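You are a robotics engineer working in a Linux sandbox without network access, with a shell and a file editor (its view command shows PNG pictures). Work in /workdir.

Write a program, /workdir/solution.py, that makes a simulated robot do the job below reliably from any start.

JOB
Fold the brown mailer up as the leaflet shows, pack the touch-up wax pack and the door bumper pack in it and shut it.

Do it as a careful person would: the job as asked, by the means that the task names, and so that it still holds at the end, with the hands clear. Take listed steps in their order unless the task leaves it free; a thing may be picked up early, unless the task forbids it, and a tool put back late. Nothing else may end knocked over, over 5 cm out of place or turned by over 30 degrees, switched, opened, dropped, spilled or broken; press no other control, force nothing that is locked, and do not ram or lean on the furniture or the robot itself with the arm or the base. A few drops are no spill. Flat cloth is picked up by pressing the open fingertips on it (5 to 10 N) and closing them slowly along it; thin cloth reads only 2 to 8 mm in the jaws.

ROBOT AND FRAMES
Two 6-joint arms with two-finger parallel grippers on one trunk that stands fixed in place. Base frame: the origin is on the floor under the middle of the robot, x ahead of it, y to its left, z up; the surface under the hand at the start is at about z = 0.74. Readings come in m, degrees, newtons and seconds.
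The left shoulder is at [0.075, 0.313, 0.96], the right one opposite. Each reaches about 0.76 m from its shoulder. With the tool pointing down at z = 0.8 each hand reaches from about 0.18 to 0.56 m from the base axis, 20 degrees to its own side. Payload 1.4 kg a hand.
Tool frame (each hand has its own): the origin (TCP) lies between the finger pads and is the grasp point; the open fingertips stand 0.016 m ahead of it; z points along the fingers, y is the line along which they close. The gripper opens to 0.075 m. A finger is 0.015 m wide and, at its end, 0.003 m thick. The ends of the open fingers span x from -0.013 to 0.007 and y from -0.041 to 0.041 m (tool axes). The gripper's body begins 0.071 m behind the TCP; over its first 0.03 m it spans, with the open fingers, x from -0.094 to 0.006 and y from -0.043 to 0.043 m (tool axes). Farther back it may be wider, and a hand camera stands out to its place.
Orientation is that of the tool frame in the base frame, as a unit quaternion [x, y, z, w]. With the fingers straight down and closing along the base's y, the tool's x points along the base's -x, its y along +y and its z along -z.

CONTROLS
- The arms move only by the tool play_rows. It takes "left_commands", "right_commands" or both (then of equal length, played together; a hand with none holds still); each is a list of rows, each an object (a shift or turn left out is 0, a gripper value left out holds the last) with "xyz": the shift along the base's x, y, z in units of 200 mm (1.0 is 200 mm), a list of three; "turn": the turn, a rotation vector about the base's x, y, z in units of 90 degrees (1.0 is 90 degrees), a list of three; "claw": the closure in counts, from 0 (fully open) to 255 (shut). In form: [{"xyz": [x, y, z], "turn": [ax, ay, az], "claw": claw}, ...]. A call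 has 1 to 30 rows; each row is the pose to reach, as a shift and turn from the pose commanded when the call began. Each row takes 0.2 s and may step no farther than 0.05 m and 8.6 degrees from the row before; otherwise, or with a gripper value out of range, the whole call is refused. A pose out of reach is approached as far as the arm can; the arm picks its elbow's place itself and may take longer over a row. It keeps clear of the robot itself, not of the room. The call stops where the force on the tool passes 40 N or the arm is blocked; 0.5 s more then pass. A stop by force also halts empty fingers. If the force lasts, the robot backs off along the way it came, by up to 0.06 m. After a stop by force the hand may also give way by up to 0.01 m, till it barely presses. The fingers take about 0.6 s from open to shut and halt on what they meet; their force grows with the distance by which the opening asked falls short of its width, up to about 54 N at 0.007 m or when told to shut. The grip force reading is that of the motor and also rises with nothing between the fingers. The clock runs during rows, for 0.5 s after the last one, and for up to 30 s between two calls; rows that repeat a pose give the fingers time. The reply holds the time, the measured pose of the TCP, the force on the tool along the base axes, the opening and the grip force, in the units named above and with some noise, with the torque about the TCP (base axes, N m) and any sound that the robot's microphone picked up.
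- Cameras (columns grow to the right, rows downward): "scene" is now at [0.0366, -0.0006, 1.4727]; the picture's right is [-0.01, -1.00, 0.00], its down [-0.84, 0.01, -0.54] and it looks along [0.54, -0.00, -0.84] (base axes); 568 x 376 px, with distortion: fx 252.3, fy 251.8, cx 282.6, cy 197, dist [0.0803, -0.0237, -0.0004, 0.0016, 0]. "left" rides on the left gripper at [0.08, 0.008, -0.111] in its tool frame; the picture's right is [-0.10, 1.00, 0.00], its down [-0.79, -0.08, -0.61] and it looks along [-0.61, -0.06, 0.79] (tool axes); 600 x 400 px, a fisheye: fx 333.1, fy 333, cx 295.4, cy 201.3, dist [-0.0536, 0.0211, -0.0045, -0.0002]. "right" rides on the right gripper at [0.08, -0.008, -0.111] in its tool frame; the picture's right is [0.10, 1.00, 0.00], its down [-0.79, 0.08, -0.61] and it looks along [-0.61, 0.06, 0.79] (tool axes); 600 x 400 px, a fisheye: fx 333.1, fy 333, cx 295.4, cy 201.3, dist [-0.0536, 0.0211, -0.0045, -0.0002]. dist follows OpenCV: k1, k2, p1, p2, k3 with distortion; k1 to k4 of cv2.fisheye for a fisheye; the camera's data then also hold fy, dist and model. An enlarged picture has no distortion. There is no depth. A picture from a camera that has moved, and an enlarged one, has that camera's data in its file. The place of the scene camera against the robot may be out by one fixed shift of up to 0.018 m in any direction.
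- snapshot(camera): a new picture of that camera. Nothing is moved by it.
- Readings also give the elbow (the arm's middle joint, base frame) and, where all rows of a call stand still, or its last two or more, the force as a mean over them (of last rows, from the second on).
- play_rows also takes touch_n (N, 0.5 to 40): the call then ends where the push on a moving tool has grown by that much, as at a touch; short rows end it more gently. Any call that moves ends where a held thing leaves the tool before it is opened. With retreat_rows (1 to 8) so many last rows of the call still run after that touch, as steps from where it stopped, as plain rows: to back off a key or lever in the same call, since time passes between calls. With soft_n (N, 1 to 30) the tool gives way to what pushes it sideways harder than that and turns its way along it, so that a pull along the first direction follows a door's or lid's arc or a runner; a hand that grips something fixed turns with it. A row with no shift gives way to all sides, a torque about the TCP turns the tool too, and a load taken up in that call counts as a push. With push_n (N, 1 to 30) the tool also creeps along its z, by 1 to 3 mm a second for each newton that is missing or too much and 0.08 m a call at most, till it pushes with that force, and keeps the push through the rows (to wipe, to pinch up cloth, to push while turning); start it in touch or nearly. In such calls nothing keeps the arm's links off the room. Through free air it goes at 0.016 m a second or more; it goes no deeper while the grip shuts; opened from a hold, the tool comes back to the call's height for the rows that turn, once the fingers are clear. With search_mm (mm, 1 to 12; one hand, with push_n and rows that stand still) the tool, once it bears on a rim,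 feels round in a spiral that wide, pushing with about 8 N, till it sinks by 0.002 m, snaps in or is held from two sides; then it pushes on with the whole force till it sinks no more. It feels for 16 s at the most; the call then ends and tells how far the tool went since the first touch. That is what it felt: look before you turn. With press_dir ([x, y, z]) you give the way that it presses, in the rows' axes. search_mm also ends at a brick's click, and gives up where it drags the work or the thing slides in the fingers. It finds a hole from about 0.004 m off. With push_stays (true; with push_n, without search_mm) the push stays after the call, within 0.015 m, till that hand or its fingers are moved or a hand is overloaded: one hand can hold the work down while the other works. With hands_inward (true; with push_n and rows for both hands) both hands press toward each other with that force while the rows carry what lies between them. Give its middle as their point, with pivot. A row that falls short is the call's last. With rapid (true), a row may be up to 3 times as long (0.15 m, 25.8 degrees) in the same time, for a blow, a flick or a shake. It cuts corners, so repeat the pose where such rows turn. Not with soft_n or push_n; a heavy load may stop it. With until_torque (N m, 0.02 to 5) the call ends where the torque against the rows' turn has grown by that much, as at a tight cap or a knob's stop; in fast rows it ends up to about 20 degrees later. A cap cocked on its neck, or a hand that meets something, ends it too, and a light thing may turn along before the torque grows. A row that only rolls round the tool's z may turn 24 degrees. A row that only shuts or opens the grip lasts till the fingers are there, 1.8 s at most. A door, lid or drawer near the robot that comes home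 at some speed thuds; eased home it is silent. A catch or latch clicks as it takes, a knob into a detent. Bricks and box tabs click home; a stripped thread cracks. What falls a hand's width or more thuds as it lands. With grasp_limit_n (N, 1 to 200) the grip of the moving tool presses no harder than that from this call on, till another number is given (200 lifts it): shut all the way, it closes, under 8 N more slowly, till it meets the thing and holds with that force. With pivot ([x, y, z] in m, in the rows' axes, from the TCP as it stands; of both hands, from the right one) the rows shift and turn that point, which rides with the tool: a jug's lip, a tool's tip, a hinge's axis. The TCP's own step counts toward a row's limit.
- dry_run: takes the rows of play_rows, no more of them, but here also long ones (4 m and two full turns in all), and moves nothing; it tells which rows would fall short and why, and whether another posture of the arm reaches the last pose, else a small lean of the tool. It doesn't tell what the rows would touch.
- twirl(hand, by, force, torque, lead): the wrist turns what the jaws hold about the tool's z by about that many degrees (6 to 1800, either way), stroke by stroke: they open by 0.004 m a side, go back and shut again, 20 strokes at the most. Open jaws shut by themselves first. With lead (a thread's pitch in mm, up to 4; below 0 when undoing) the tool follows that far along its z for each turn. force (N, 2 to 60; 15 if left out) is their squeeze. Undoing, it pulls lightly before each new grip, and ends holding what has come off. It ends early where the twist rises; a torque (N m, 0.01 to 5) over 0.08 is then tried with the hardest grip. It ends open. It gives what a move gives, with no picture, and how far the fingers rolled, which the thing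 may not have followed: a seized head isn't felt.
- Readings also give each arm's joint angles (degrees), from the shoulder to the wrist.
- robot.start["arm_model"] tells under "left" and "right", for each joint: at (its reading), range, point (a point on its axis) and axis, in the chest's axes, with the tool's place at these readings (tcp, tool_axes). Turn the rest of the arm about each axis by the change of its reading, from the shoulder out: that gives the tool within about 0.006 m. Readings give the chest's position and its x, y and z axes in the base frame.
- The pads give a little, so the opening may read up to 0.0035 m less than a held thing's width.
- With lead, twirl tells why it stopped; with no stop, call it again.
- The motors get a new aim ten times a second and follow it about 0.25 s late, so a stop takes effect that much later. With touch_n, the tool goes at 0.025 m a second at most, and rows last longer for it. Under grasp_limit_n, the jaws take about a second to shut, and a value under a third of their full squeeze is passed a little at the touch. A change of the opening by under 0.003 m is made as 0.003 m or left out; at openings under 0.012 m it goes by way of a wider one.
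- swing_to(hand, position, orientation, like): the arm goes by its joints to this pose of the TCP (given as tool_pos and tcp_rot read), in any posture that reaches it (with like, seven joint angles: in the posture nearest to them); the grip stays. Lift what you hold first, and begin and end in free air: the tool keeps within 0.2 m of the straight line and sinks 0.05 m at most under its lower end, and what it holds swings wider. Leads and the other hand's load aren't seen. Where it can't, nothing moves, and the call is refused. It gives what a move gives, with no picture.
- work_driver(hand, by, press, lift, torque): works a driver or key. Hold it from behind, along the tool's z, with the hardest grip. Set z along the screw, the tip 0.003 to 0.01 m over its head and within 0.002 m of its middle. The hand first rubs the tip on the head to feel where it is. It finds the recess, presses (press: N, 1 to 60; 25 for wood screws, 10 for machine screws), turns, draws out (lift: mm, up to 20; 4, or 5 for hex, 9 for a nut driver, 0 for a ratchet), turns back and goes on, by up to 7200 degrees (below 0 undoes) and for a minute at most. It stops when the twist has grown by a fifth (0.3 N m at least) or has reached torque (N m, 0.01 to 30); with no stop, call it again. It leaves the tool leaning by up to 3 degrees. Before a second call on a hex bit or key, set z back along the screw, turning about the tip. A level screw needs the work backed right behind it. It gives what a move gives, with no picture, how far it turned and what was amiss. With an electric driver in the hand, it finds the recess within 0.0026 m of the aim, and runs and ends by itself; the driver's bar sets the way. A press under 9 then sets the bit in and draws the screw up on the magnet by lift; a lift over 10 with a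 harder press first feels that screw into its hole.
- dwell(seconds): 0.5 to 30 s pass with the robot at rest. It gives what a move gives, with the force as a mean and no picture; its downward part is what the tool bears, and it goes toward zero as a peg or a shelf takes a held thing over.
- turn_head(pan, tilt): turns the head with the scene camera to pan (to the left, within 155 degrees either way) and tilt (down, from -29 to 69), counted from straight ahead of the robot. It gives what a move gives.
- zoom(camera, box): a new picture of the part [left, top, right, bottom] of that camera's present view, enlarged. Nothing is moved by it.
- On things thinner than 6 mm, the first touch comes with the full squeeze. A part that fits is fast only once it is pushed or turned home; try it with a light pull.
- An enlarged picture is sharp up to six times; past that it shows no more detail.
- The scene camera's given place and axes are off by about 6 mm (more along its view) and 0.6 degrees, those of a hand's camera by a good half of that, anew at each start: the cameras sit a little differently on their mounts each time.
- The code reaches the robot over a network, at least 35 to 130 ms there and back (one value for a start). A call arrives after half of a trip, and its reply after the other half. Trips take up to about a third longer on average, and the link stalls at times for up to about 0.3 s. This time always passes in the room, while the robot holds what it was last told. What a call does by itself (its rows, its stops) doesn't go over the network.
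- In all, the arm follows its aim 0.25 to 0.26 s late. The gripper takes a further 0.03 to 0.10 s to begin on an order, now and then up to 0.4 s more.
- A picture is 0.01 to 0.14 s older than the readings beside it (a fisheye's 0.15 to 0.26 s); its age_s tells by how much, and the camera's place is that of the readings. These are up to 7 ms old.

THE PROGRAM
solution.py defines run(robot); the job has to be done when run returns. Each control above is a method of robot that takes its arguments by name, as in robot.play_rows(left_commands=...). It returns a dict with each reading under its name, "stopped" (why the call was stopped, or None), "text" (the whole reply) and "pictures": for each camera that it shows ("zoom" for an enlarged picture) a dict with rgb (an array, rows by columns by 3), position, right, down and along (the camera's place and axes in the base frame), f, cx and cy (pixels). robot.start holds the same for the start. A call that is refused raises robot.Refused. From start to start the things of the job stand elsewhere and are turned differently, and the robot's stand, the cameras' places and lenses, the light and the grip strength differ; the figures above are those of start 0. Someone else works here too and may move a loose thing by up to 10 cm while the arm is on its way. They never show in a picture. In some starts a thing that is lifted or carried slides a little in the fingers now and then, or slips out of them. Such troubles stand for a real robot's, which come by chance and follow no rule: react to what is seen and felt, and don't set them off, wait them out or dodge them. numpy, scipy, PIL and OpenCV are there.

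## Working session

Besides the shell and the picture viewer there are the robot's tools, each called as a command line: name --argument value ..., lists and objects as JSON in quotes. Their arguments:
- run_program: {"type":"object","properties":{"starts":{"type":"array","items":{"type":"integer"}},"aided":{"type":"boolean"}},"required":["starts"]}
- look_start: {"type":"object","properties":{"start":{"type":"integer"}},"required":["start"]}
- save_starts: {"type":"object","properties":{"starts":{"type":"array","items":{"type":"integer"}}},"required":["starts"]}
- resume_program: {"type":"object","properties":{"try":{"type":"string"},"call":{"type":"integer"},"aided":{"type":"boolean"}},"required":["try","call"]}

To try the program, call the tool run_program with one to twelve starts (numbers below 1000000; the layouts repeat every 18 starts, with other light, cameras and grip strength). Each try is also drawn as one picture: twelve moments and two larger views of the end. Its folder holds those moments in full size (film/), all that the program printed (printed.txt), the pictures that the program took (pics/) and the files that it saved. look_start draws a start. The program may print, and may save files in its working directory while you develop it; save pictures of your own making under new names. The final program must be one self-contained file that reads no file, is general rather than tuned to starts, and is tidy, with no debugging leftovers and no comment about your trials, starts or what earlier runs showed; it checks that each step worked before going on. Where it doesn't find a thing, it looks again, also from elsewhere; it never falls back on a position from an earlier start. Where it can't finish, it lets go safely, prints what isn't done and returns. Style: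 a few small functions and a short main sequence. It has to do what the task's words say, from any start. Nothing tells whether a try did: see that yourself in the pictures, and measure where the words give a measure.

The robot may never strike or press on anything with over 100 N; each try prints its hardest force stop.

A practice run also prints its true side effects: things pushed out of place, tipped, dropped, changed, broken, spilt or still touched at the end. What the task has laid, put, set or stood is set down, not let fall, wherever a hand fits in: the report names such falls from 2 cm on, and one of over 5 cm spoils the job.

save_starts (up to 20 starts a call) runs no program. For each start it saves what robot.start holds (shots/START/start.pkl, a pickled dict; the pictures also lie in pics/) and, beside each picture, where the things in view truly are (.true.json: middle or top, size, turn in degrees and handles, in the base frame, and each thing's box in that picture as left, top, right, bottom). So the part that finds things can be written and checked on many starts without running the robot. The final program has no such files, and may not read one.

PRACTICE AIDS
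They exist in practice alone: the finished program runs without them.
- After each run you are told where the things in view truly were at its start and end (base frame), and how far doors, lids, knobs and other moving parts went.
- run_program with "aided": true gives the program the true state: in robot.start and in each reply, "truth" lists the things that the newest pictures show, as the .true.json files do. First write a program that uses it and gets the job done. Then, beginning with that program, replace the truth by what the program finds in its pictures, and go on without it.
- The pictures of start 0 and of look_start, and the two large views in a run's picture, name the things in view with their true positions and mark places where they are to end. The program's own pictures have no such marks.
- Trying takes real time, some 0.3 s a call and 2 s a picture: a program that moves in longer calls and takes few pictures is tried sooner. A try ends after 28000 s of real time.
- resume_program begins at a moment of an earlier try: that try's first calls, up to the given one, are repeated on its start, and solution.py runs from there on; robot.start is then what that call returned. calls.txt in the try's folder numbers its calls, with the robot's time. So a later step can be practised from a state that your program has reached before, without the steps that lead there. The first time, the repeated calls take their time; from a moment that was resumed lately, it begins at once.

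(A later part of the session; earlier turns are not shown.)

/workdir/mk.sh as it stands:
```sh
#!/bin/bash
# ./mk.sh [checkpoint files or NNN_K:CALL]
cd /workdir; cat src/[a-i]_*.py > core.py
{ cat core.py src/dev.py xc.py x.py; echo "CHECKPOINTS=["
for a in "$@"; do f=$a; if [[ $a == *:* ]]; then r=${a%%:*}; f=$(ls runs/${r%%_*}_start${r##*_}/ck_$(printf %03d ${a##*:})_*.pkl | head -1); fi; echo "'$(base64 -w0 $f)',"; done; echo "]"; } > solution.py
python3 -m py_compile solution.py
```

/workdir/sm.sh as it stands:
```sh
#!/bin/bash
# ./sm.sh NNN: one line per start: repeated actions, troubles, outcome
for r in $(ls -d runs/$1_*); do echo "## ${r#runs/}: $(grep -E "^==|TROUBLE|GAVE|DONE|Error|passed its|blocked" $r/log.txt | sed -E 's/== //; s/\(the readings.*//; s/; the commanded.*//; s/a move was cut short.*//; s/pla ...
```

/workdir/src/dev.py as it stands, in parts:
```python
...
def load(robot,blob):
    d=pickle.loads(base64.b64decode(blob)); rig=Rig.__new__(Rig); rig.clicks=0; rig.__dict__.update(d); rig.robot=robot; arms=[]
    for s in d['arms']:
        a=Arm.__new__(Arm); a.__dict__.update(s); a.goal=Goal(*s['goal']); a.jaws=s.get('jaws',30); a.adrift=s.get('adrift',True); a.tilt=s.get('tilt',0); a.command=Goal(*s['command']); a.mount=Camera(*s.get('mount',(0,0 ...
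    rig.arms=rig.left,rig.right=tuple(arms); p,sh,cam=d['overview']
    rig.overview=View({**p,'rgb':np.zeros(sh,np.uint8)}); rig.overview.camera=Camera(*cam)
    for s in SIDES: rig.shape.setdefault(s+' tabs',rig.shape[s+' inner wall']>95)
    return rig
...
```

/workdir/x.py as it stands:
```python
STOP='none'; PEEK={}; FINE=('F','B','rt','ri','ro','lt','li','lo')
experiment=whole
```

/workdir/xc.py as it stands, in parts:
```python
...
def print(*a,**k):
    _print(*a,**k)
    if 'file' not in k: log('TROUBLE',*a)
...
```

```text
truly, parts that move: brown mailer left outer wall turns from 90 (shut) to 0 (open) degrees: -0 at the start, -0 to 90.4 on the way, 89.6 at the end; brown mailer left wall top turns from 90 (shut) to 0 (open) degrees: 0 at the start, -0.2 to 99.2 on the way, 89.8 at the end; brown mailer left inner wall turns from 90 (shut) to 0 (open) degrees: 0 at the start, 0 to 108.7 on the way, 89.5 at the end; brown mailer left back ear turns from 90 (shut) to 0 (open) degrees: 0 at the start, -4.5 to 143.2 on the way, 89.5 at the end; brown mailer left front ear turns from 90 (shut) to 0 (open) degrees: -0 at the start, -11.4 to 147.8 on the way, 89.5 at the end; brown mailer back wall turns from 90 (shut) to 0 (open) degrees: -0 at the start, -0 to 137.7 on the way, 90.9 at the end; brown mailer front wall turns from 90 (shut) to 0 (open) degrees: 0 at the start, 0 to 140.4 on the way, 89.4 at the end; brown mailer left lid wing turns from 90 (shut) to 0 (open) degrees: 0 at the start, 0 to 154 on the way, 91.3 at the end
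The mailer is folded, packed and shut.

start 34: the program ran to its end; ended at 1100 s after 477 calls; force stops 0; side effects: none; picture: runs/109_start34/film.png
truly, at the start (base frame, m): brown mailer middle [0.43, 0.035, 0.741], turned -126.0 degrees; touch-up wax pack middle [0.525, 0.365, 0.749], turned 117.0 degrees; brown mailer inside top [0.433, 0.032, 0.743], turned -126.0 degrees; door bumper pack middle [0.553, -0.285, 0.749], turned -56.0 degrees; brown mailer right wall top middle [0.337, -0.095, 0.741], turned to 0.0 degrees (shut 90.0, open 0.0); brown mailer right inner wall middle [0.317, -0.123, 0.741], turned to 0.0 degrees (shut 90.0, open 0.0); brown mailer right outer wall middle [0.358, -0.067, 0.741], turned to -0.0 degrees (shut 90.0, open 0.0); brown mailer right front ear middle [0.293, -0.009, 0.741], turned to -0.0 degrees (shut 90.0, open 0.0); brown mailer right back ear middle [0.434, -0.109, 0.741], turned to 0.0 degrees (shut 90.0, open 0.0); brown mailer front wall middle [0.359, 0.086, 0.741], turned to 0.0 degrees (shut 90.0, open 0.0); brown mailer left front ear middle [0.426, 0.179, 0.741], turned to -0.0 degrees (shut 90.0, open 0.0); brown mailer right lid wing middle [0.511, -0.153, 0.741], turned to 0.0 degrees (shut 90.0, open 0.0); brown mailer back wall middle [0.502, -0.017, 0.741], turned to -0.0 degrees (shut 90.0, open 0.0); brown mailer left outer wall middle [0.503, 0.136, 0.741], turned to -0.0 degrees (shut 90.0, open 0.0); brown mailer left wall top middle [0.523, 0.165, 0.741], turned to 0.0 degrees (shut 90.0, open 0.0); brown mailer lid middle [0.572, -0.067, 0.741], turned to -0.0 degrees (shut 90.0, open 0.0)
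truly, at the end (base frame, m): brown mailer middle [0.372, 0.013, 0.741], turned -75.0 degrees; touch-up wax pack middle [0.377, 0.019, 0.752], turned 104.0 degrees; door bumper pack middle [0.381, 0.005, 0.77], turned 106.0 degrees; brown mailer left wall top middle [0.35, 0.101, 0.804], turned to 93.2 degrees (shut 90.0, open 0.0); brown mailer left outer wall middle [0.349, 0.104, 0.773], turned to 89.6 degrees (shut 90.0, open 0.0); brown mailer left inner wall middle [0.351, 0.097, 0.773], turned to 86.2 degrees (shut 90.0, open 0.0); brown mailer left lid wing middle [0.353, 0.092, 0.779], turned to 92.0 degrees (shut 90.0, open 0.0); brown mailer right wall top middle [0.395, -0.074, 0.805], turned to 83.3 degrees (shut 90.0, open 0.0); brown mailer right front ear middle [0.364, -0.082, 0.772], turned to 89.5 degrees (shut 90.0, open 0.0); brown mailer right outer wall middle [0.396, -0.077, 0.773], turned to 89.6 degrees (shut 90.0, open 0.0); brown mailer right inner wall middle [0.394, -0.07, 0.774], turned to 96.0 degrees (shut 90.0, open 0.0); brown mailer right lid wing middle [0.394, -0.066, 0.779], turned to 89.4 degrees (shut 90.0, open 0.0)
truly, parts that move: brown mailer right wall top turns from 90 (shut) to 0 (open) degrees: 0 at the start, -0.1 to 99 on the way, 83.3 at the end; brown mailer right inner wall turns from 90 (shut) to 0 (open) degrees: 0 at the start, 0 to 109.7 on the way, 96 at the end; brown mailer right outer wall turns from 90 (shut) to 0 (open) degrees: -0 at the start, -0.3 to 96.7 on the way, 89.6 at the end; brown mailer right front ear turns from 90 (shut) to 0 (open) degrees: -0 at the start, -10.3 to 147 on the way, 89.5 at the end; brown mailer right back ear turns from 90 (shut) to 0 (open) degrees: 0 at the start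, -3.9 to 149.6 on the way, 89.5 at the end; brown mailer front wall turns from 90 (shut) to 0 (open) degrees: 0 at the start, 0 to 139.9 on the way, 89.4 at the end; brown mailer left front ear turns from 90 (shut) to 0 (open) degrees: -0 at the start, -10.3 to 148.1 on the way, 89.5 at the end; brown mailer right lid wing turns from 90 (shut) to 0 (open) degrees: 0 at the start, -0.3 to 151 on the way, 89.4 at the end
The mailer is folded, packed and shut.

start 37: the program ran to its end; ended at 1095 s after 473 calls; force stops 0; side effects: none; picture: runs/109_start37/film.png
truly, at the start (base frame, m): brown mailer middle [0.37, 0.027, 0.741], turned -140.0 degrees; touch-up wax pack middle [0.478, 0.242, 0.749], turned 40.0 degrees; brown mailer inside top [0.373, 0.024, 0.743], turned -140.0 degrees; door bumper pack middle [0.482, -0.433, 0.749], turned 128.0 degrees; brown mailer front wall middle [0.314, 0.094, 0.741], turned to 0.0 degrees (shut 90.0, open 0.0); brown mailer left front ear middle [0.403, 0.167, 0.741], turned to -0.0 degrees (shut 90.0, open 0.0); brown mailer right front ear middle [0.226, 0.02, 0.741], turned to -0.0 degrees (shut 90.0, open 0.0); brown mailer left outer wall middle [0.466, 0.107, 0.741], turned to -0.0 degrees (shut 90.0, open 0.0); brown mailer right outer wall middle [0.274, -0.053, 0.741], turned to -0.0 degrees (shut 90.0, open 0.0); brown mailer back wall middle [0.426, -0.041, 0.741], turned to -0.0 degrees (shut 90.0, open 0.0); brown mailer left wall top middle [0.493, 0.129, 0.741], turned to 0.0 degrees (shut 90.0, open 0.0); brown mailer right back ear middle [0.337, -0.113, 0.741], turned to 0.0 degrees (shut 90.0, open 0.0); brown mailer right wall top middle [0.247, -0.075, 0.741], turned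 to 0.0 degrees (shut 90.0, open 0.0); brown mailer right inner wall middle [0.221, -0.097, 0.741], turned to 0.0 degrees (shut 90.0, open 0.0); brown mailer left back ear middle [0.514, 0.034, 0.741], turned to 0.0 degrees (shut 90.0, open 0.0); brown mailer right lid wing middle [0.401, -0.175, 0.741], turned to 0.0 degrees (shut 90.0, open 0.0)
truly, at the end (base frame, m): brown mailer middle [0.367, 0.003, 0.741], turned -78.0 degrees; touch-up wax pack middle [0.371, 0.011, 0.752], turned -78.0 degrees; brown mailer left wall top middle [0.349, 0.092, 0.804], turned to 92.0 degrees (shut 90.0, open 0.0); brown mailer left outer wall middle [0.348, 0.095, 0.773], turned to 89.6 degrees (shut 90.0, open 0.0); brown mailer left inner wall middle [0.349, 0.088, 0.773], turned to 87.3 degrees (shut 90.0, open 0.0); brown mailer left lid wing middle [0.352, 0.084, 0.779], turned to 90.6 degrees (shut 90.0, open 0.0); brown mailer right wall top middle [0.386, -0.085, 0.805], turned to 84.3 degrees (shut 90.0, open 0.0); black bar pull middle [0.531, 0.7, 0.825], turned -95.0 degrees; cabinet hinge carton middle [0.37, 0.78, 0.832], turned 180.0 degrees; brown mailer right outer wall middle [0.387, -0.088, 0.773], turned to 89.6 degrees (shut 90.0, open 0.0); brown mailer right inner wall middle [0.385, -0.081, 0.774], turned to 95.0 degrees (shut 90.0, open 0.0); brown mailer right lid wing middle [0.386, -0.077, 0.779], turned to 89.1 degrees (shut 90.0, open 0.0); brown mailer right back ear middle [0.417, -0.078, 0.771], turned to 89.5 degrees (shut 90.0, open 0.0)
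truly, parts that move: brown mailer front wall turns from 90 (shut) to 0 (open) degrees: 0 at the start, 0 to 140.3 on the way, 89.4 at the end; brown mailer left front ear turns from 90 (shut) to 0 (open) degrees: -0 at the start, -11.1 to 146.8 on the way, 89.5 at the end; brown mailer right front ear turns from 90 (shut) to 0 (open) degrees: -0 at the start, -11.1 to 145.3 on the way, 89.5 at the end; brown mailer left outer wall turns from 90 (shut) to 0 (open) degrees: -0 at the start, -0 to 90.4 on the way, 89.6 at the end; brown mailer right outer wall turns from 90 (shut) to 0 (open) degrees: -0 at the start, -0.3 to 95.1 on the way, 89.6 at the end; brown mailer back wall turns from 90 (shut) to 0 (open) degrees: -0 at the start, -0 to 138 on the way, 90.9 at the end; brown mailer left wall top turns from 90 (shut) to 0 (open) degrees: 0 at the start, -0.1 to 99.5 on the way, 92 at the end; brown mailer right back ear turns from 90 (shut) to 0 (open) degrees: 0 at the start, -4.9 to 144.8 on the way, 89.5 at the end
The mailer is folded, packed and shut.

start 38: the program ran to its end; ended at 1034 s after 458 calls; force stops 0; side effects: none; picture: runs/109_start38/film.png
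truly, at the start (base frame, m): brown mailer middle [0.396, 0.117, 0.741], turned -86.0 degrees; touch-up wax pack middle [0.554, 0.341, 0.749], turned -168.0 degrees; brown mailer inside top [0.4, 0.117, 0.743], turned -86.0 degrees; door bumper pack middle [0.527, -0.211, 0.749], turned 29.0 degrees; brown mailer left inner wall middle [0.383, 0.31, 0.741], turned to 0.0 degrees (shut 90.0, open 0.0); brown mailer left wall top middle [0.385, 0.276, 0.741], turned to 0.0 degrees (shut 90.0, open 0.0); brown mailer left front ear middle [0.302, 0.226, 0.741], turned to -0.0 degrees (shut 90.0, open 0.0); brown mailer left outer wall middle [0.387, 0.241, 0.741], turned to -0.0 degrees (shut 90.0, open 0.0); brown mailer right inner wall middle [0.408, -0.077, 0.741], turned to 0.0 degrees (shut 90.0, open 0.0); brown mailer right wall top middle [0.406, -0.043, 0.741], turned to 0.0 degrees (shut 90.0, open 0.0)
truly, at the end (base frame, m): brown mailer middle [0.364, -0.001, 0.741], turned -79.0 degrees; touch-up wax pack middle [0.37, 0.006, 0.752], turned 101.0 degrees; brown mailer left wall top middle [0.347, 0.088, 0.804], turned to 91.8 degrees (shut 90.0, open 0.0); brown mailer left outer wall middle [0.346, 0.091, 0.773], turned to 89.6 degrees (shut 90.0, open 0.0); brown mailer left inner wall middle [0.348, 0.084, 0.773], turned to 87.6 degrees (shut 90.0, open 0.0); brown mailer left lid wing middle [0.35, 0.079, 0.779], turned to 92.5 degrees (shut 90.0, open 0.0); brown mailer right wall top middle [0.381, -0.089, 0.805], turned to 79.9 degrees (shut 90.0, open 0.0); brown mailer right outer wall middle [0.382, -0.093, 0.773], turned to 89.6 degrees (shut 90.0, open 0.0); brown mailer right inner wall middle [0.38, -0.086, 0.775], turned to 99.3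 degrees (shut 90.0, open 0.0); brown mailer right lid wing middle [0.38, -0.081, 0.779], turned to 89.5 degrees (shut 90.0, open 0.0)
truly, parts that move: brown mailer left inner wall turns from 90 (shut) to 0 (open) degrees: 0 at the start, 0 to 88.3 on the way, 87.6 at the end; brown mailer left wall top turns from 90 (shut) to 0 (open) degrees: 0 at the start, -0.1 to 99.3 on the way, 91.8 at the end; brown mailer left front ear turns from 90 (shut) to 0 (open) degrees: -0 at the start, -9.9 to 147.4 on the way, 89.5 at the end; brown mailer left outer wall turns from 90 (shut) to 0 (open) degrees: -0 at the start, -0.1 to 90.4 on the way, 89.6 at the end; brown mailer right inner wall turns from 90 (shut) to 0 (open) degrees: 0 at the start, 0 to 107.1 on the way, 99.3 at the end; brown mailer right wall top turns from 90 (shut) to 0 (open) degrees: 0 at the start, 0 to 93.6 on the way, 79.9 at the end; brown mailer left back ear turns from 90 (shut) to 0 (open) degrees: 0 at the start, -7.7 to 147.7 on the way, 89.5 at the end; brown mailer front wall turns from 90 (shut) to 0 (open) degrees: 0 at the start, 0 to 139.7 on the way, 89.3 at the end
The mailer is folded, packed and shut.
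```

```bash
cd /workdir; mkdir -p old/v109; cp -r src core.py old/v109/
ls runs/109_start27 runs/109_start27/film; sed -n '60,125p' runs/109_start27/calls.txt | cut -c1-260 | grep -vE "play_rows$"
```

```text
runs/109_start27:
calls.txt
film
film.png
pics
printed.txt
solution.py

runs/109_start27/film:
00_0s.png
01_13s.png
02_25s.png
03_44s.png
04_63s.png
05_77s.png
06_95s.png
07_108s.png
08_134s.png
09_164s.png
10_184s.png
11_218s.png
60 80.2 s snapshot
71 100.2 s zoom
72 100.5 s zoom
73 108.2 s zoom
74 108.5 s zoom
75 108.7 s zoom
76 108.8 s zoom
81 124.9 s zoom
92 154.2 s dwell
106 190.0 s swing_to
110 201.7 s swing_to
111 201.8 s zoom
112 203.4 s zoom
113 214.8 s zoom
```

View /workdir/runs/109_start27/film.png

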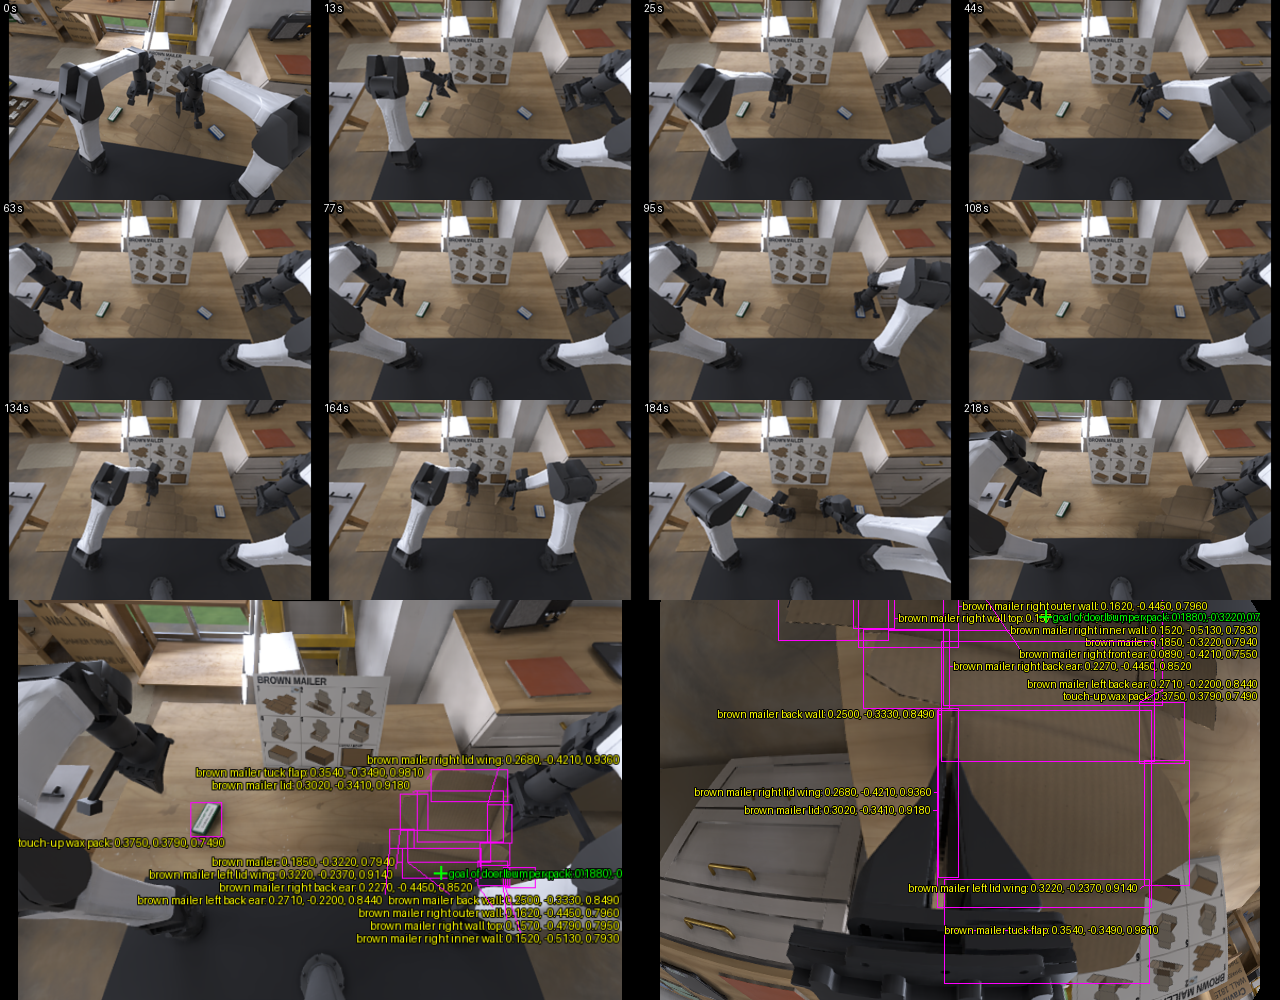

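```bash
cd /workdir; ./mk.sh; echo ok
```

```text
ok
```

run_program --starts '[22,26,27]' --aided true

```text
start 22: the program ran to its end; ended at 1119 s after 481 calls; force stops 0; side effects: none; picture: runs/110_start22/film.png
truly, at the start (base frame, m): brown mailer middle [0.346, 0.018, 0.741], turned -85.0 degrees; touch-up wax pack middle [0.447, 0.283, 0.749], turned -163.0 degrees; brown mailer inside top [0.35, 0.018, 0.743], turned -85.0 degrees; door bumper pack middle [0.393, -0.366, 0.749], turned 134.0 degrees; brown mailer right front ear middle [0.27, -0.104, 0.741], turned to -0.0 degrees (shut 90.0, open 0.0); brown mailer right wall top middle [0.36, -0.141, 0.741], turned to 0.0 degrees (shut 90.0, open 0.0); brown mailer right outer wall middle [0.357, -0.106, 0.741], turned to -0.0 degrees (shut 90.0, open 0.0); brown mailer right inner wall middle [0.363, -0.175, 0.741], turned to 0.0 degrees (shut 90.0, open 0.0); brown mailer right back ear middle [0.442, -0.089, 0.741], turned to 0.0 degrees (shut 90.0, open 0.0); brown mailer front wall middle [0.259, 0.011, 0.741], turned to 0.0 degrees (shut 90.0, open 0.0); brown mailer back wall middle [0.434, 0.026, 0.741], turned to -0.0 degrees (shut 90.0, open 0.0); brown mailer right lid wing middle [0.529, -0.072, 0.741], turned to 0.0 degrees (shut 90.0, open 0.0); black bar pull middle [0.481, 0.7, 0.825], turned -95.0 degrees; cabinet hinge carton middle [0.32, 0.78, 0.832], turned 180.0 degrees; brown mailer left front ear middle [0.25, 0.125, 0.741], turned to -0.0 degrees (shut 90.0, open 0.0); brown mailer left inner wall middle [0.33, 0.212, 0.741], turned to 0.0 degrees (shut 90.0, open 0.0)
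truly, at the end (base frame, m): brown mailer middle [0.355, 0.011, 0.741], turned -77.0 degrees; touch-up wax pack middle [0.359, 0.021, 0.752], turned 102.0 degrees; brown mailer left wall top middle [0.335, 0.1, 0.804], turned to 90.8 degrees (shut 90.0, open 0.0); black bar pull middle [0.481, 0.7, 0.825], turned -95.0 degrees; brown mailer left outer wall middle [0.334, 0.103, 0.773], turned to 89.6 degrees (shut 90.0, open 0.0); cabinet hinge carton middle [0.32, 0.78, 0.832], turned 180.0 degrees; brown mailer left inner wall middle [0.336, 0.096, 0.773], turned to 88.5 degrees (shut 90.0, open 0.0); brown mailer left lid wing middle [0.338, 0.092, 0.779], turned to 89.3 degrees (shut 90.0, open 0.0); brown mailer right wall top middle [0.374, -0.077, 0.804], turned to 90.9 degrees (shut 90.0, open 0.0); brown mailer right outer wall middle [0.375, -0.08, 0.773], turned to 89.6 degrees (shut 90.0, open 0.0); brown mailer right inner wall middle [0.373, -0.073, 0.773], turned to 88.5 degrees (shut 90.0, open 0.0); brown mailer right lid wing middle [0.374, -0.069, 0.779], turned to 89.0 degrees (shut 90.0, open 0.0); brown mailer right back ear middle [0.404, -0.07, 0.771], turned to 89.5 degrees (shut 90.0, open 0.0)
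truly, parts that move: brown mailer right front ear turns from 90 (shut) to 0 (open) degrees: -0 at the start, -10.1 to 148.2 on the way, 89.5 at the end; brown mailer right wall top turns from 90 (shut) to 0 (open) degrees: 0 at the start, -0.1 to 99.2 on the way, 90.9 at the end; brown mailer right outer wall turns from 90 (shut) to 0 (open) degrees: -0 at the start, -1.1 to 96.2 on the way, 89.6 at the end; brown mailer right inner wall turns from 90 (shut) to 0 (open) degrees: 0 at the start, 0 to 110.8 on the way, 88.5 at the end; brown mailer right back ear turns from 90 (shut) to 0 (open) degrees: 0 at the start, -8.2 to 145.2 on the way, 89.5 at the end; brown mailer front wall turns from 90 (shut) to 0 (open) degrees: 0 at the start, 0 to 139.8 on the way, 89.4 at the end; brown mailer back wall turns from 90 (shut) to 0 (open) degrees: -0 at the start, -0 to 140.1 on the way, 90.9 at the end; brown mailer right lid wing turns from 90 (shut) to 0 (open) degrees: 0 at the start, -0.5 to 147.2 on the way, 89 at the end

start 26: the program ran to its end; ended at 965 s after 452 calls; force stops 0; side effects: none; picture: runs/110_start26/film.png
truly, at the start (base frame, m): brown mailer middle [0.453, -0.1, 0.741], turned -120.0 degrees; touch-up wax pack middle [0.571, 0.252, 0.749], turned -66.0 degrees; brown mailer inside top [0.457, -0.102, 0.743], turned -120.0 degrees; door bumper pack middle [0.568, -0.398, 0.749], turned -104.0 degrees; brown mailer right inner wall middle [0.357, -0.268, 0.741], turned to 0.0 degrees (shut 90.0, open 0.0); brown mailer right wall top middle [0.374, -0.239, 0.741], turned to 0.0 degrees (shut 90.0, open 0.0); cabinet hinge carton middle [0.47, 0.78, 0.832], turned 180.0 degrees; brown mailer right outer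 wall middle [0.391, -0.208, 0.741], turned to -0.0 degrees (shut 90.0, open 0.0); brown mailer right back ear middle [0.471, -0.243, 0.741], turned to 0.0 degrees (shut 90.0, open 0.0); brown mailer right front ear middle [0.321, -0.157, 0.741], turned to -0.0 degrees (shut 90.0, open 0.0)
truly, at the end (base frame, m): brown mailer middle [0.394, 0.002, 0.741], turned -90.0 degrees; touch-up wax pack middle [0.398, 0.01, 0.752], turned -89.0 degrees; brown mailer inside top [0.398, 0.002, 0.743], turned -90.0 degrees; door bumper pack middle [0.568, -0.398, 0.749], turned -104.0 degrees; brown mailer left lid wing middle [0.451, 0.107, 0.86], turned to 0.1 degrees (shut 90.0, open 0.0); brown mailer right lid wing middle [0.448, -0.103, 0.86], turned to 8.5 degrees (shut 90.0, open 0.0); brown mailer left wall top middle [0.394, 0.092, 0.804], turned to 93.6 degrees (shut 90.0, open 0.0); brown mailer right wall top middle [0.394, -0.089, 0.805], turned to 83.5 degrees (shut 90.0, open 0.0); brown mailer right front ear middle [0.363, -0.089, 0.772], turned to 89.5 degrees (shut 90.0, open 0.0); brown mailer left outer wall middle [0.394, 0.095, 0.773], turned to 89.6 degrees (shut 90.0, open 0.0); brown mailer right outer wall middle [0.394, -0.092, 0.773], turned to 89.6 degrees (shut 90.0, open 0.0); brown mailer left inner wall middle [0.394, 0.088, 0.773], turned to 85.8 degrees (shut 90.0, open 0.0); brown mailer right inner wall middle [0.394, -0.085, 0.774], turned to 95.8 degrees (shut 90.0, open 0.0); brown mailer right back ear middle [0.426, -0.088, 0.772], turned to 89.5 degrees (shut 90.0, open 0.0); cabinet hinge carton middle [0.47, 0.78, 0.832], turned 180.0 degrees
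truly, parts that move: brown mailer right inner wall turns from 90 (shut) to 0 (open) degrees: 0 at the start, 0 to 109 on the way, 95.8 at the end; brown mailer right wall top turns from 90 (shut) to 0 (open) degrees: 0 at the start, -0.1 to 99.4 on the way, 83.5 at the end; brown mailer right outer wall turns from 90 (shut) to 0 (open) degrees: -0 at the start, -0 to 95.8 on the way, 89.6 at the end; brown mailer right back ear turns from 90 (shut) to 0 (open) degrees: 0 at the start, -8.2 to 148.4 on the way, 89.5 at the end; brown mailer right front ear turns from 90 (shut) to 0 (open) degrees: -0 at the start, -3.1 to 146.4 on the way, 89.5 at the end; brown mailer right lid wing turns from 90 (shut) to 0 (open) degrees: 0 at the start, -1 to 55.7 on the way, 8.5 at the end; brown mailer back wall turns from 90 (shut) to 0 (open) degrees: -0 at the start, -0 to 140.1 on the way, 89.3 at the end; brown mailer front wall turns from 90 (shut) to 0 (open) degrees: 0 at the start, 0 to 136.2 on the way, 89.6 at the end
stow_pack: a move was cut short (out of reach)
stow_pack: a move was cut short (out of reach)
stow_pack: a move was cut short (out of reach)
stow_pack: a move was cut short (out of reach)
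stow_pack: a move was cut short (out of reach)

start 27: the program ran to its end; ended at 1107 s after 475 calls; force stops 0; side effects: none; picture: runs/110_start27/film.png
truly, at the start (base frame, m): brown mailer middle [0.27, 0.034, 0.741], turned -112.0 degrees; touch-up wax pack middle [0.375, 0.379, 0.749], turned -15.0 degrees; brown mailer inside top [0.274, 0.033, 0.743], turned -112.0 degrees; door bumper pack middle [0.352, -0.286, 0.749], turned 44.0 degrees; brown mailer right back ear middle [0.307, -0.105, 0.741], turned to 0.0 degrees (shut 90.0, open 0.0); brown mailer left wall top middle [0.331, 0.182, 0.741], turned to 0.0 degrees (shut 90.0, open 0.0); brown mailer left inner wall middle [0.344, 0.214, 0.741], turned to 0.0 degrees (shut 90.0, open 0.0); brown mailer left outer wall middle [0.318, 0.15, 0.741], turned to -0.0 degrees (shut 90.0, open 0.0); brown mailer back wall middle [0.352, 0.001, 0.741], turned to -0.0 degrees (shut 90.0, open 0.0); brown mailer left back ear middle [0.394, 0.108, 0.741], turned to 0.0 degrees (shut 90.0, open 0.0); brown mailer right lid wing middle [0.392, -0.13, 0.741], turned to 0.0 degrees (shut 90.0, open 0.0); brown mailer right outer wall middle [0.223, -0.082, 0.741], turned to -0.0 degrees (shut 90.0, open 0.0); brown mailer right wall top middle [0.21, -0.114, 0.741], turned to 0.0 degrees (shut 90.0, open 0.0); brown mailer lid middle [0.432, -0.032, 0.741], turned to -0.0 degrees (shut 90.0, open 0.0); brown mailer left front ear middle [0.234, 0.173, 0.741], turned to -0.0 degrees (shut 90.0, open 0.0); brown mailer right inner wall middle [0.197, -0.146, 0.741], turned to 0.0 degrees (shut 90.0, open 0.0)
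truly, at the end (base frame, m): brown mailer middle [0.364, -0.006, 0.741], turned -80.0 degrees; touch-up wax pack middle [0.369, 0.003, 0.752], turned -81.0 degrees; door bumper pack middle [0.372, -0.014, 0.77], turned 99.0 degrees; brown mailer left wall top middle [0.349, 0.083, 0.804], turned to 91.0 degrees (shut 90.0, open 0.0); brown mailer left outer wall middle [0.348, 0.087, 0.773], turned to 89.6 degrees (shut 90.0, open 0.0); brown mailer left inner wall middle [0.349, 0.08, 0.773], turned to 88.3 degrees (shut 90.0, open 0.0); brown mailer left lid wing middle [0.351, 0.076, 0.779], turned to 89.0 degrees (shut 90.0, open 0.0); brown mailer right wall top middle [0.379, -0.095, 0.805], turned to 82.1 degrees (shut 90.0, open 0.0); brown mailer right outer wall middle [0.38, -0.098, 0.773], turned to 89.6 degrees (shut 90.0, open 0.0); brown mailer right inner wall middle [0.378, -0.091, 0.774], turned to 97.2 degrees (shut 90.0, open 0.0); brown mailer right lid wing middle [0.379, -0.086, 0.779], turned to 91.1 degrees (shut 90.0, open 0.0); brown mailer right back ear middle [0.41, -0.089, 0.771], turned to 89.5 degrees (shut 90.0, open 0.0)
truly, parts that move: brown mailer right back ear turns from 90 (shut) to 0 (open) degrees: 0 at the start, -8.4 to 144.6 on the way, 89.5 at the end; brown mailer left wall top turns from 90 (shut) to 0 (open) degrees: 0 at the start, -0.1 to 99.3 on the way, 91 at the end; brown mailer left inner wall turns from 90 (shut) to 0 (open) degrees: 0 at the start, 0 to 109.1 on the way, 88.3 at the end; brown mailer left outer wall turns from 90 (shut) to 0 (open) degrees: -0 at the start, -0 to 90.4 on the way, 89.6 at the end; brown mailer back wall turns from 90 (shut) to 0 (open) degrees: -0 at the start, -0 to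 140.2 on the way, 91 at the end; brown mailer left back ear turns from 90 (shut) to 0 (open) degrees: 0 at the start, -8.4 to 147.8 on the way, 89.5 at the end; brown mailer right lid wing turns from 90 (shut) to 0 (open) degrees: 0 at the start, -0.8 to 153.9 on the way, 91.1 at the end; brown mailer right outer wall turns from 90 (shut) to 0 (open) degrees: -0 at the start, -0.4 to 94.9 on the way, 89.6 at the end
```

```bash
cd /workdir; W=700 ./sm.sh 110; sed -n '/stow_pack_d/,$p' runs/110_start26/log.txt | cut -c1-220 | head -24
```

```text
## 110_start22: 053_clear_t 071_lift 097_bend 117_slide 123_slide 128_crack 143_slide 148_bend 171_carry 178_fold_ears_r 210_fold_ears_l 242_fold_ears_l 261_raise_r 285_roll_r 315_raise_l 339_roll_l 358_carry 365_stow_t 383_stow_d 402_fold_wing_l 422_fold_wing_r 442_carry 449_fold_tuck 462_shut DONE 
## 110_start26: 053_clear_t 071_slide 077_slide 082_lift 107_bend 127_slide 132_crack 147_slide 152_bend 174_carry 181_fold_ears_r 213_fold_ears_l 245_raise_r 269_roll_r 300_raise_l 324_roll_l 350_carry 357_stow_t 375_stow_d TROUBLE stow:  390_stow_d TROUBLE stow:  405_stow_d TROUBLE stow:  420_stow_d TROUBLE stow:  435_stow_d TROUBLE stow:  GAVE UP the door bumper pack is not in the box 
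## 110_start27: 058_clear_d 076_slide 081_lift 106_bend 126_slide 132_slide 137_crack 152_slide 157_bend 180_carry 187_fold_ears_r 219_fold_ears_l 251_raise_r 275_roll_r 302_raise_l 326_roll_l 352_carry 359_stow_t 377_stow_d 396_fold_wing_l 416_fold_wing_r 436_carry 443_fold_tuck 456_shut DONE 
== 375_stow_pack_d
  pack_in door bumper pack 
  pack_in door bumper pack 561.7 -397.4 749.0 76 2.3
  pack_in door bumper pack 561.3 -397.6 749.0 76 2.2
379 look_closely:1214 r tip 170.5 -400.0 85.7 err 0.4 -0.2 1.7 rot 0.3 -0.2 0.2 F -5 1 -1 w 74.8 g0
  pack_in door bumper pack 563.3 -396.9 749.0 76 2.0
381 play_rows None ['right hand out of reach, approached as far as the arm can: row 8 (row 8: joint 6 at its end (1 is at the shoulder); short by 0.001 m and 4.0 degrees)']
381 pick_pack:1229 r tip 169.4 -399.9 72.6 err 0.0 0.0 0.0 rot 0.0 0.0 0.0 F -2 0 0 w 74.8 g0
TROUBLE stow_pack: a move was cut short (out of reach)
382 park:629 l tip -118.7 417.8 208.1 err -1.1 -1.2 -1.9 rot 0.0 0.2 0.2 F -2 -2 -2 w 53.2 g0
383 play_rows None ['right hand out of reach, approached as far as the arm can: row 12 (row 12: joint 4, 6 at its end (1 is at the shoulder); short by 0.006 m and 0.0 degrees)']
383 let_go:830 r tip 169.3 -400.0 164.2 err 0.0 0.0 0.0 rot 0.0 0.0 0.0 F -9 3 -2 w 74.8 g0
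384 play_rows None ['right hand out of reach, approached as far as the arm can: row 5 (row 5: joint 4, 6 at its end (1 is at the shoulder); short by 0.009 m and 0.0 degrees)']
384 let_go:830 r tip 166.7 -400.1 159.3 err 0.0 0.0 0.0 rot 0.0 0.0 0.0 F 8 -2 1 w 74.8 g0
385 play_rows None ['right hand out of reach, approached as far as the arm can: row 5 (row 5: joint 4, 6 at its end (1 is at the shoulder); short by 0.01 m and 0.0 degrees)']
385 let_go:830 r tip 162.3 -399.2 153.0 err 0.0 0.0 0.0 rot 0.0 0.0 0.0 F -1 -0 -2 w 74.8 g0
386 park:629 r tip -120.9 -421.8 218.9 err 0.4 -0.8 8.9 rot 1.1 1.0 0.0 F 5 -3 2 w 74.8 g0
389 SV 390 1 0 d(-0 -2 +0.3) F=89. B=90. lfe=89. rfe=86/90 lbe=85/90 rbe=87. lo=90. lt=80/94 li=100/86 ro=90. rt=80/84 ri=100/96 rw=11. ag 0.26
  pack_in door bumper pack 
== 390_stow_pack_d
  pack_in door bumper pack 
  pack_in door bumper pack 561.6 -397.4 749.0 76 2.3
  pack_in door bumper pack 561.3 -397.6 749.0 76 2.2
394 look_closely:1214 r tip 169.9 -399.6 85.8 err 0.2 0.3 1.8 rot 0.2 -0.1 0.2 F -14 3 -1 w 74.8 g0
```

```bash
cd /workdir; sed -n '/lift_lid/,/== .*bend_back/p' runs/110_start27/log.txt | cut -c1-170 | tail -22; sed -n '82,112p' runs/109_start27/calls.txt | tr '\n' ';'; python3 - <<'E'
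import pickle,numpy as np
np.set_printoptions(precision=0,suppress=True,linewidth=200)
R=pickle.load(open('runs/110_start27/rec.pkl','rb'))[0]
for r in R:
    if 92<r['n']<108: print(r['n'],r['r']['time'],list(r['arms']),np.array(r['r']['left_joint angles']),np.array(r['r']['right_joint angles']),r['r']['right_grip_width'])
E
```

```text
82 hold:835 l tip 175.8 55.2 110.2 err 0.8 0.2 0.2 rot -0.1 -0.4 0.1 F -9 5 -2 w 0.0 g39
83 hold:836 l tip 173.8 54.3 14.5 err -1.2 -0.7 0.5 rot -0.0 0.1 -0.1 F 1 -0 2 w 0.0 g39
84 hold:837 l tip 170.8 53.4 -0.9 err -4.2 -1.6 -3.7 rot 0.1 0.5 -0.1 F -0 2 18 w 0.0 g39
85 pry:868 r tip 188.9 -128.5 73.8 err -1.1 -0.5 0.3 rot -0.2 -0.1 0.1 F -6 -3 -0 w 40.0 g0
86 pry:869 r tip 184.6 -130.9 4.8 err -5.4 -2.9 5.3 rot -0.7 1.1 -0.3 F 0 -1 10 w 40.0 g0
87 pry:871 r tip 185.1 -111.4 6.1 err -4.9 4.6 1.3 rot 0.9 0.9 0.6 F -5 -10 3 w 40.5 g3
88 pry:874 r tip 185.6 -109.2 17.9 err -4.4 -0.7 -3.5 rot 0.1 1.1 0.5 F -0 -8 -3 w 40.8 g4
89 pry:874 r tip 185.3 -107.8 23.5 err -4.7 -2.0 -4.2 rot -0.3 1.1 0.7 F -1 -8 -3 w 40.8 g4
90 pry:874 r tip 185.3 -106.2 27.0 err -4.7 -4.1 -6.5 rot -0.6 1.2 0.4 F -2 -10 -2 w 40.8 g4
91 pry:874 r tip 185.0 -104.1 32.0 err -5.0 -6.3 -6.7 rot -1.2 1.4 0.3 F -1 -10 -0 w 40.8 g4
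93 pry:878 r tip 183.0 -122.7 5.1 err -7.0 -6.7 0.3 rot -0.8 1.7 -0.0 F -5 -6 6 w 40.2 g2
94 lift_lid:953 r tip 177.8 -98.9 23.9 err 5.8 -1.8 3.6 rot 1.3 -0.9 -0.4 F 0 -2 2 w 2.7 g13
95 let_go:830 l tip 146.5 70.5 81.9 err -0.8 1.8 -2.8 rot 0.0 0.4 0.1 F 4 -3 -0 w 0.0 g39
96 hold:835 l tip -14.8 63.1 109.9 err 0.2 1.1 -0.1 rot -0.0 0.1 0.2 F 4 -2 -1 w 0.0 g39
97 hold:836 l tip -16.6 62.1 13.7 err -1.6 0.1 -0.3 rot -0.0 0.0 -0.3 F -1 2 3 w 0.0 g39
98 hold:837 l tip -20.3 63.3 7.9 err -5.3 1.3 5.1 rot -0.2 1.1 -0.2 F -1 6 26 w 0.0 g39
100 lift_lid:956 r tip 32.1 -103.3 118.1 err 6.4 -6.2 3.9 rot 1.3 -0.4 -3.4 F 5 -2 -1 w 3.5 g17
102 lift_lid:958 r tip 103.2 -101.1 108.0 err 1.5 -4.0 -1.3 rot -0.5 0.1 -0.9 F -3 -1 0 w 30.0 g0
103 draw_back:919 r tip 63.2 -143.8 162.3 err 0.4 0.4 1.3 rot -0.2 -0.2 0.0 F 2 2 -1 w 30.0 g0
104 let_go:830 l tip -21.5 119.0 78.2 err -1.1 0.8 -0.7 rot -0.2 0.0 -0.2 F 0 -1 -4 w 0.0 g39
106 SV 296 6 -1 d(+0 +1 +0.1) B=40. rw=31. ag 0.19
== 106_bend_back_wall
82 128.9 s play_rows;83 130.9 s play_rows;84 133.9 s play_rows;85 137.2 s play_rows;86 140.7 s play_rows;87 143.6 s play_rows;88 145.8 s play_rows;89 147.1 s play_rows;90 148.3 s play_rows;91 149.5 s play_rows;92 154.2 s dwell;93 158.0 s play_rows;94 164.5 s play_rows;95 167.9 s play_rows;96 172.2 s play_rows;97 174.2 s play_rows;98 176.8 s play_rows;99 183.5 s play_rows;100 184.5 s play_rows;101 185.4 s play_rows;102 186.2 s play_rows;103 187.1 s play_rows;104 187.9 s play_rows;105 188.8 s play_rows;106 190.0 s swing_to;107 193.4 s play_rows;108 197.8 s play_rows;109 200.8 s play_rows;110 201.7 s swing_to;111 201.8 s zoom;112 203.4 s zoom;93 153.7 ['right'] [30. 50.  0. 84. 24. 87. 26.] [17. 44.  0. 96. 23. 89. 29.] 0.0402
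94 160.2 ['right'] [30. 50.  0. 84. 24. 87. 26.] [  9.  44.   0. 105.   7.  58.  32.] 0.0027
95 163.6 ['left'] [30. 36.  0. 89. 33. 87. 26.] [  9.  44.   0. 105.   7.  58.  32.] 0.0027
96 167.7 ['left'] [ 37.   3.   0. 132.  18.  58. -52.] [  9.  44.   0. 105.   7.  58.  32.] 0.0027
97 169.7 ['left'] [ 37.  21.   0. 141.  -8.  58. -52.] [  9.  44.   0. 105.   7.  58.  32.] 0.0027
98 172.4 ['left'] [ 37.  22.   0. 141.  -9.  58. -52.] [  9.  44.   0. 105.   7.  58.  32.] 0.0027
99 179.1 ['right'] [ 37.  22.   0. 141.  -9.  58. -52.] [ 34.  -7.   0. 157. -21.  92.   8.] 0.0032
100 180.1 ['right'] [ 37.  22.   0. 141.  -9.  58. -52.] [ 38.  -8.   0. 161. -26.  99.   7.] 0.0035
101 185.7 [] [ 37.  22.   0. 141.  -9.  58. -52.] [ 38.  -8.   0. 161. -26.  99.   7.] 0.0035
102 189.3 ['right'] [ 37.  22.   0. 141.  -9.  58. -52.] [ 18.  10.   0. 137.  -8.  70.  12.] 0.03
103 191.1 ['right'] [ 37.  22.   0. 141.  -9.  58. -52.] [ 12.  -9.   0. 140.   9.  65.   6.] 0.03
104 194.4 ['left'] [ 26.   2.   0. 141.  16.  55. -64.] [ 12.  -9.   0. 140.   9.  65.   6.] 0.03
105 198.7 ['left', 'right'] [-22.   3.   0. 104.  70.  90. -28.] [-29.   4.   0. 104.  77.  90. -20.] 0.03
107 203.1 ['left'] [ 12.  15.   0. 126.  35.  50.   5.] [-29.   4.   0. 104.  77.  90. -20.] 0.03
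```

```bash
cd /workdir; cat > solution.py <<'E'
def run(robot):
    print(robot.start["text"][:900])
    for rows in ([{"claw": 255}], [{"xyz": [0, 0, 0.01]}], [{"xyz": [0.05, 0, 0]}]):
        r = robot.play_rows(left_commands=rows)
        print('L', rows, r["stopped"], [l for l in r["text"].split("\n") if "reach" in l or "meet" in l])
    for rows in ([{"claw": 150}], [{"xyz": [0, 0, 0.01]}], [{"xyz": [0.05, 0, 0]}]):
        r = robot.play_rows(right_commands=rows)
        print('R', rows, r["stopped"], [l for l in r["text"].split("\n") if "reach" in l or "meet" in l], r["right_grip_width"])
E
grep -nE "dwell|zoom" runs/109_start22/calls.txt | awk -F'[: ]' '$2>300{printf "%s %s %s; ",$2,$3,$5}'; ls runs/109_start22/pics | grep png | tail -12; cat runs/109_start22/printed.txt
```

```text
326 738.8 zoom; 327 739.5 zoom; 328 753.9 zoom; 335 773.0 zoom; 336 773.5 zoom; 337 788.0 zoom; 344 809.3 zoom; 345 809.8 zoom; 346 824.8 zoom; 379 904.5 zoom; 386 922.0 zoom; 397 951.3 dwell; 405 973.4 dwell; 410 984.5 zoom; 421 1014.5 dwell; 429 1036.3 dwell; 434 1047.4 zoom; 445 1077.3 dwell; 453 1099.1 dwell; 458 1110.2 zoom; 469 1140.2 dwell; 477 1162.3 dwell; 482 1173.4 zoom; 386_zoom.png
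387_zoom.png
388_zoom.png
395_zoom.png
397_zoom.png
398_zoom.png
433_zoom.png
440_zoom.png
465_zoom.png
490_zoom.png
515_zoom.png
540_zoom.png
The job is not done: folding the left outer wall did not work.
```

resume_program --try "109_start27" --call 99 --aided true

```text
start 27: the program ran to its end; ended at 189 s after 6 calls; force stops 0; side effects: care box is still touched; care box right dust is still touched; picture: runs/111_start27/film.png
truly, at the start (base frame, m): brown mailer middle [0.27, 0.034, 0.741], turned -112.0 degrees; touch-up wax pack middle [0.375, 0.379, 0.749], turned -15.0 degrees; brown mailer inside top [0.274, 0.033, 0.743], turned -112.0 degrees; door bumper pack middle [0.352, -0.286, 0.749], turned 44.0 degrees; brown mailer right back ear middle [0.307, -0.105, 0.741], turned to 0.0 degrees (shut 90.0, open 0.0); brown mailer left wall top middle [0.331, 0.182, 0.741], turned to 0.0 degrees (shut 90.0, open 0.0); brown mailer left inner wall middle [0.344, 0.214, 0.741], turned to 0.0 degrees (shut 90.0, open 0.0); brown mailer left outer wall middle [0.318, 0.15, 0.741], turned to -0.0 degrees (shut 90.0, open 0.0); brown mailer back wall middle [0.352, 0.001, 0.741], turned to -0.0 degrees (shut 90.0, open 0.0); brown mailer left back ear middle [0.394, 0.108, 0.741], turned to 0.0 degrees (shut 90.0, open 0.0); brown mailer right lid wing middle [0.392, -0.13, 0.741], turned to 0.0 degrees (shut 90.0, open 0.0); brown mailer right outer wall middle [0.223, -0.082, 0.741], turned to -0.0 degrees (shut 90.0, open 0.0); brown mailer right wall top middle [0.21, -0.114, 0.741], turned to 0.0 degrees (shut 90.0, open 0.0); brown mailer lid middle [0.432, -0.032, 0.741], turned to -0.0 degrees (shut 90.0, open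 0.0); brown mailer left front ear middle [0.234, 0.173, 0.741], turned to -0.0 degrees (shut 90.0, open 0.0); brown mailer right inner wall middle [0.197, -0.146, 0.741], turned to 0.0 degrees (shut 90.0, open 0.0)
truly, at the end (base frame, m): brown mailer middle [0.297, -0.004, 0.741], turned -95.0 degrees; touch-up wax pack middle [0.375, 0.379, 0.749], turned -15.0 degrees; brown mailer inside top [0.301, -0.004, 0.743], turned -95.0 degrees; door bumper pack middle [0.362, -0.383, 0.749], turned -4.0 degrees; brown mailer right lid wing middle [0.356, -0.104, 0.859], turned to 55.5 degrees (shut 90.0, open 0.0); brown mailer left outer wall middle [0.308, 0.121, 0.742], turned to 0.4 degrees (shut 90.0, open 0.0); brown mailer left front ear middle [0.22, 0.118, 0.742], turned to 0.4 degrees (shut 90.0, open 0.0); brown mailer left back ear middle [0.372, 0.105, 0.77], turned to 0.0 degrees (shut 90.0, open 0.0); brown mailer left wall top middle [0.311, 0.156, 0.742], turned to -0.0 degrees (shut 90.0, open 0.0); brown mailer right back ear middle [0.352, -0.124, 0.77], turned to 0.0 degrees (shut 90.0, open 0.0); brown mailer front wall middle [0.209, 0.004, 0.742], turned to 0.0 degrees (shut 90.0, open 0.0); brown mailer back wall middle [0.363, -0.009, 0.772], turned to 71.9 degrees (shut 90.0, open 0.0); brown mailer lid middle [0.383, -0.011, 0.855], turned to 6.9 degrees (shut 90.0, open 0.0); brown mailer left inner wall middle [0.314, 0.19, 0.742], turned to 0.1 degrees (shut 90.0, open 0.0); brown mailer right outer wall middle [0.286, -0.128, 0.742], turned to 0.0 degrees (shut 90.0, open 0.0); brown mailer right wall top middle [0.283, -0.163, 0.742], turned to -0.0 degrees (shut 90.0, open 0.0)
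truly, parts that move: brown mailer right back ear turns from 90 (shut) to 0 (open) degrees: 0 at the start, 0 to 0 on the way, 0 at the end; brown mailer left wall top turns from 90 (shut) to 0 (open) degrees: 0 at the start, 0 to 0 on the way, -0 at the end; brown mailer left inner wall turns from 90 (shut) to 0 (open) degrees: 0 at the start, 0 to 0.1 on the way, 0.1 at the end; brown mailer left outer wall turns from 90 (shut) to 0 (open) degrees: -0 at the start, -0 to 0.4 on the way, 0.4 at the end; brown mailer back wall turns from 90 (shut) to 0 (open) degrees: -0 at the start, -0 to 75.5 on the way, 71.9 at the end; brown mailer left back ear turns from 90 (shut) to 0 (open) degrees: 0 at the start, 0 to 0 on the way, 0 at the end; brown mailer right lid wing turns from 90 (shut) to 0 (open) degrees: 0 at the start, 0 to 57.3 on the way, 55.5 at the end; brown mailer right outer wall turns from 90 (shut) to 0 (open) degrees: -0 at the start, -0 to -0 on the way, 0 at the end
time: 183.5
left_tool_pos: [0.2824, 0.0576, 0.7648]
left_tcp_rot: [0.707, 0.617, -0.242, 0.245]
left_force: [-1.7, 3.4, 23.9]
left_ft_torque: [0.18, 0.22, 0.08]
left_grip_width: 0.0
left_gripper_force: 39.3
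left_joint angles: [37.0, 22.3, 0.0, 140.9, -8.3, 57.3, -53.3]
left_elbow: [0.1559, 0.228, 1.204]
right_tool_pos: [0.3265, -0.1216, 0.8563]
right_tcp_rot: [-0.181, 0.88, 0.131, 0.42]
right_force: [4.4, -2.6, 0.4]
right_ft_torque: [0.64, 0.01, -0.18]
right_grip_width: 0.0035
right_gripper_force: 17.7
right_joint angles: [34.9, -7.7, 0.0, 158.0, -22.3, 94.7, 9.4]
right_elbow: [0.047, -0.3089, 1.222]
right joints allow a turn about the tool's z of: [0.0, -130.0]
chest position: [-0.0002, 0.0, 0.9599]
chest axes: [[1.0, 0.0, 0.0003], [0.0, 1.0, 0.0001], [-0.0003, -0.0001, 1.0]]
head pan, tilt: [0.1, 62.0]
L [{'claw': 255}] None []
L [{'xyz': [0, 0, 0.01]}] None []
L [{'xyz': [0.05, 0, 0]}] None []
R [{'claw': 150}] None [] 0.0313
R [{'xyz': [0, 0, 0.01]}] None [] 0.0313
R [{'xyz': [0.05, 0, 0]}] None [] 0.0313
```

```bash
cd /workdir; cat > solution.py <<'E'
def run(robot):
    print(robot.start["text"][:60], robot.start["right_joint angles"], robot.start["text"][-420:])
    for rows in ([{"xyz": [0, 0, -0.02]}], [{"claw": 150}], [{"xyz": [0, 0, 0.01]}], [{"xyz": [0.05, 0, 0]}]):
        r = robot.play_rows(right_commands=rows)
        print('R', rows, r["stopped"], [l for l in r["text"].split("\n") if "reach" in l or "meet" in l], r["right_grip_width"])
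E
```

```text
(no output)
```

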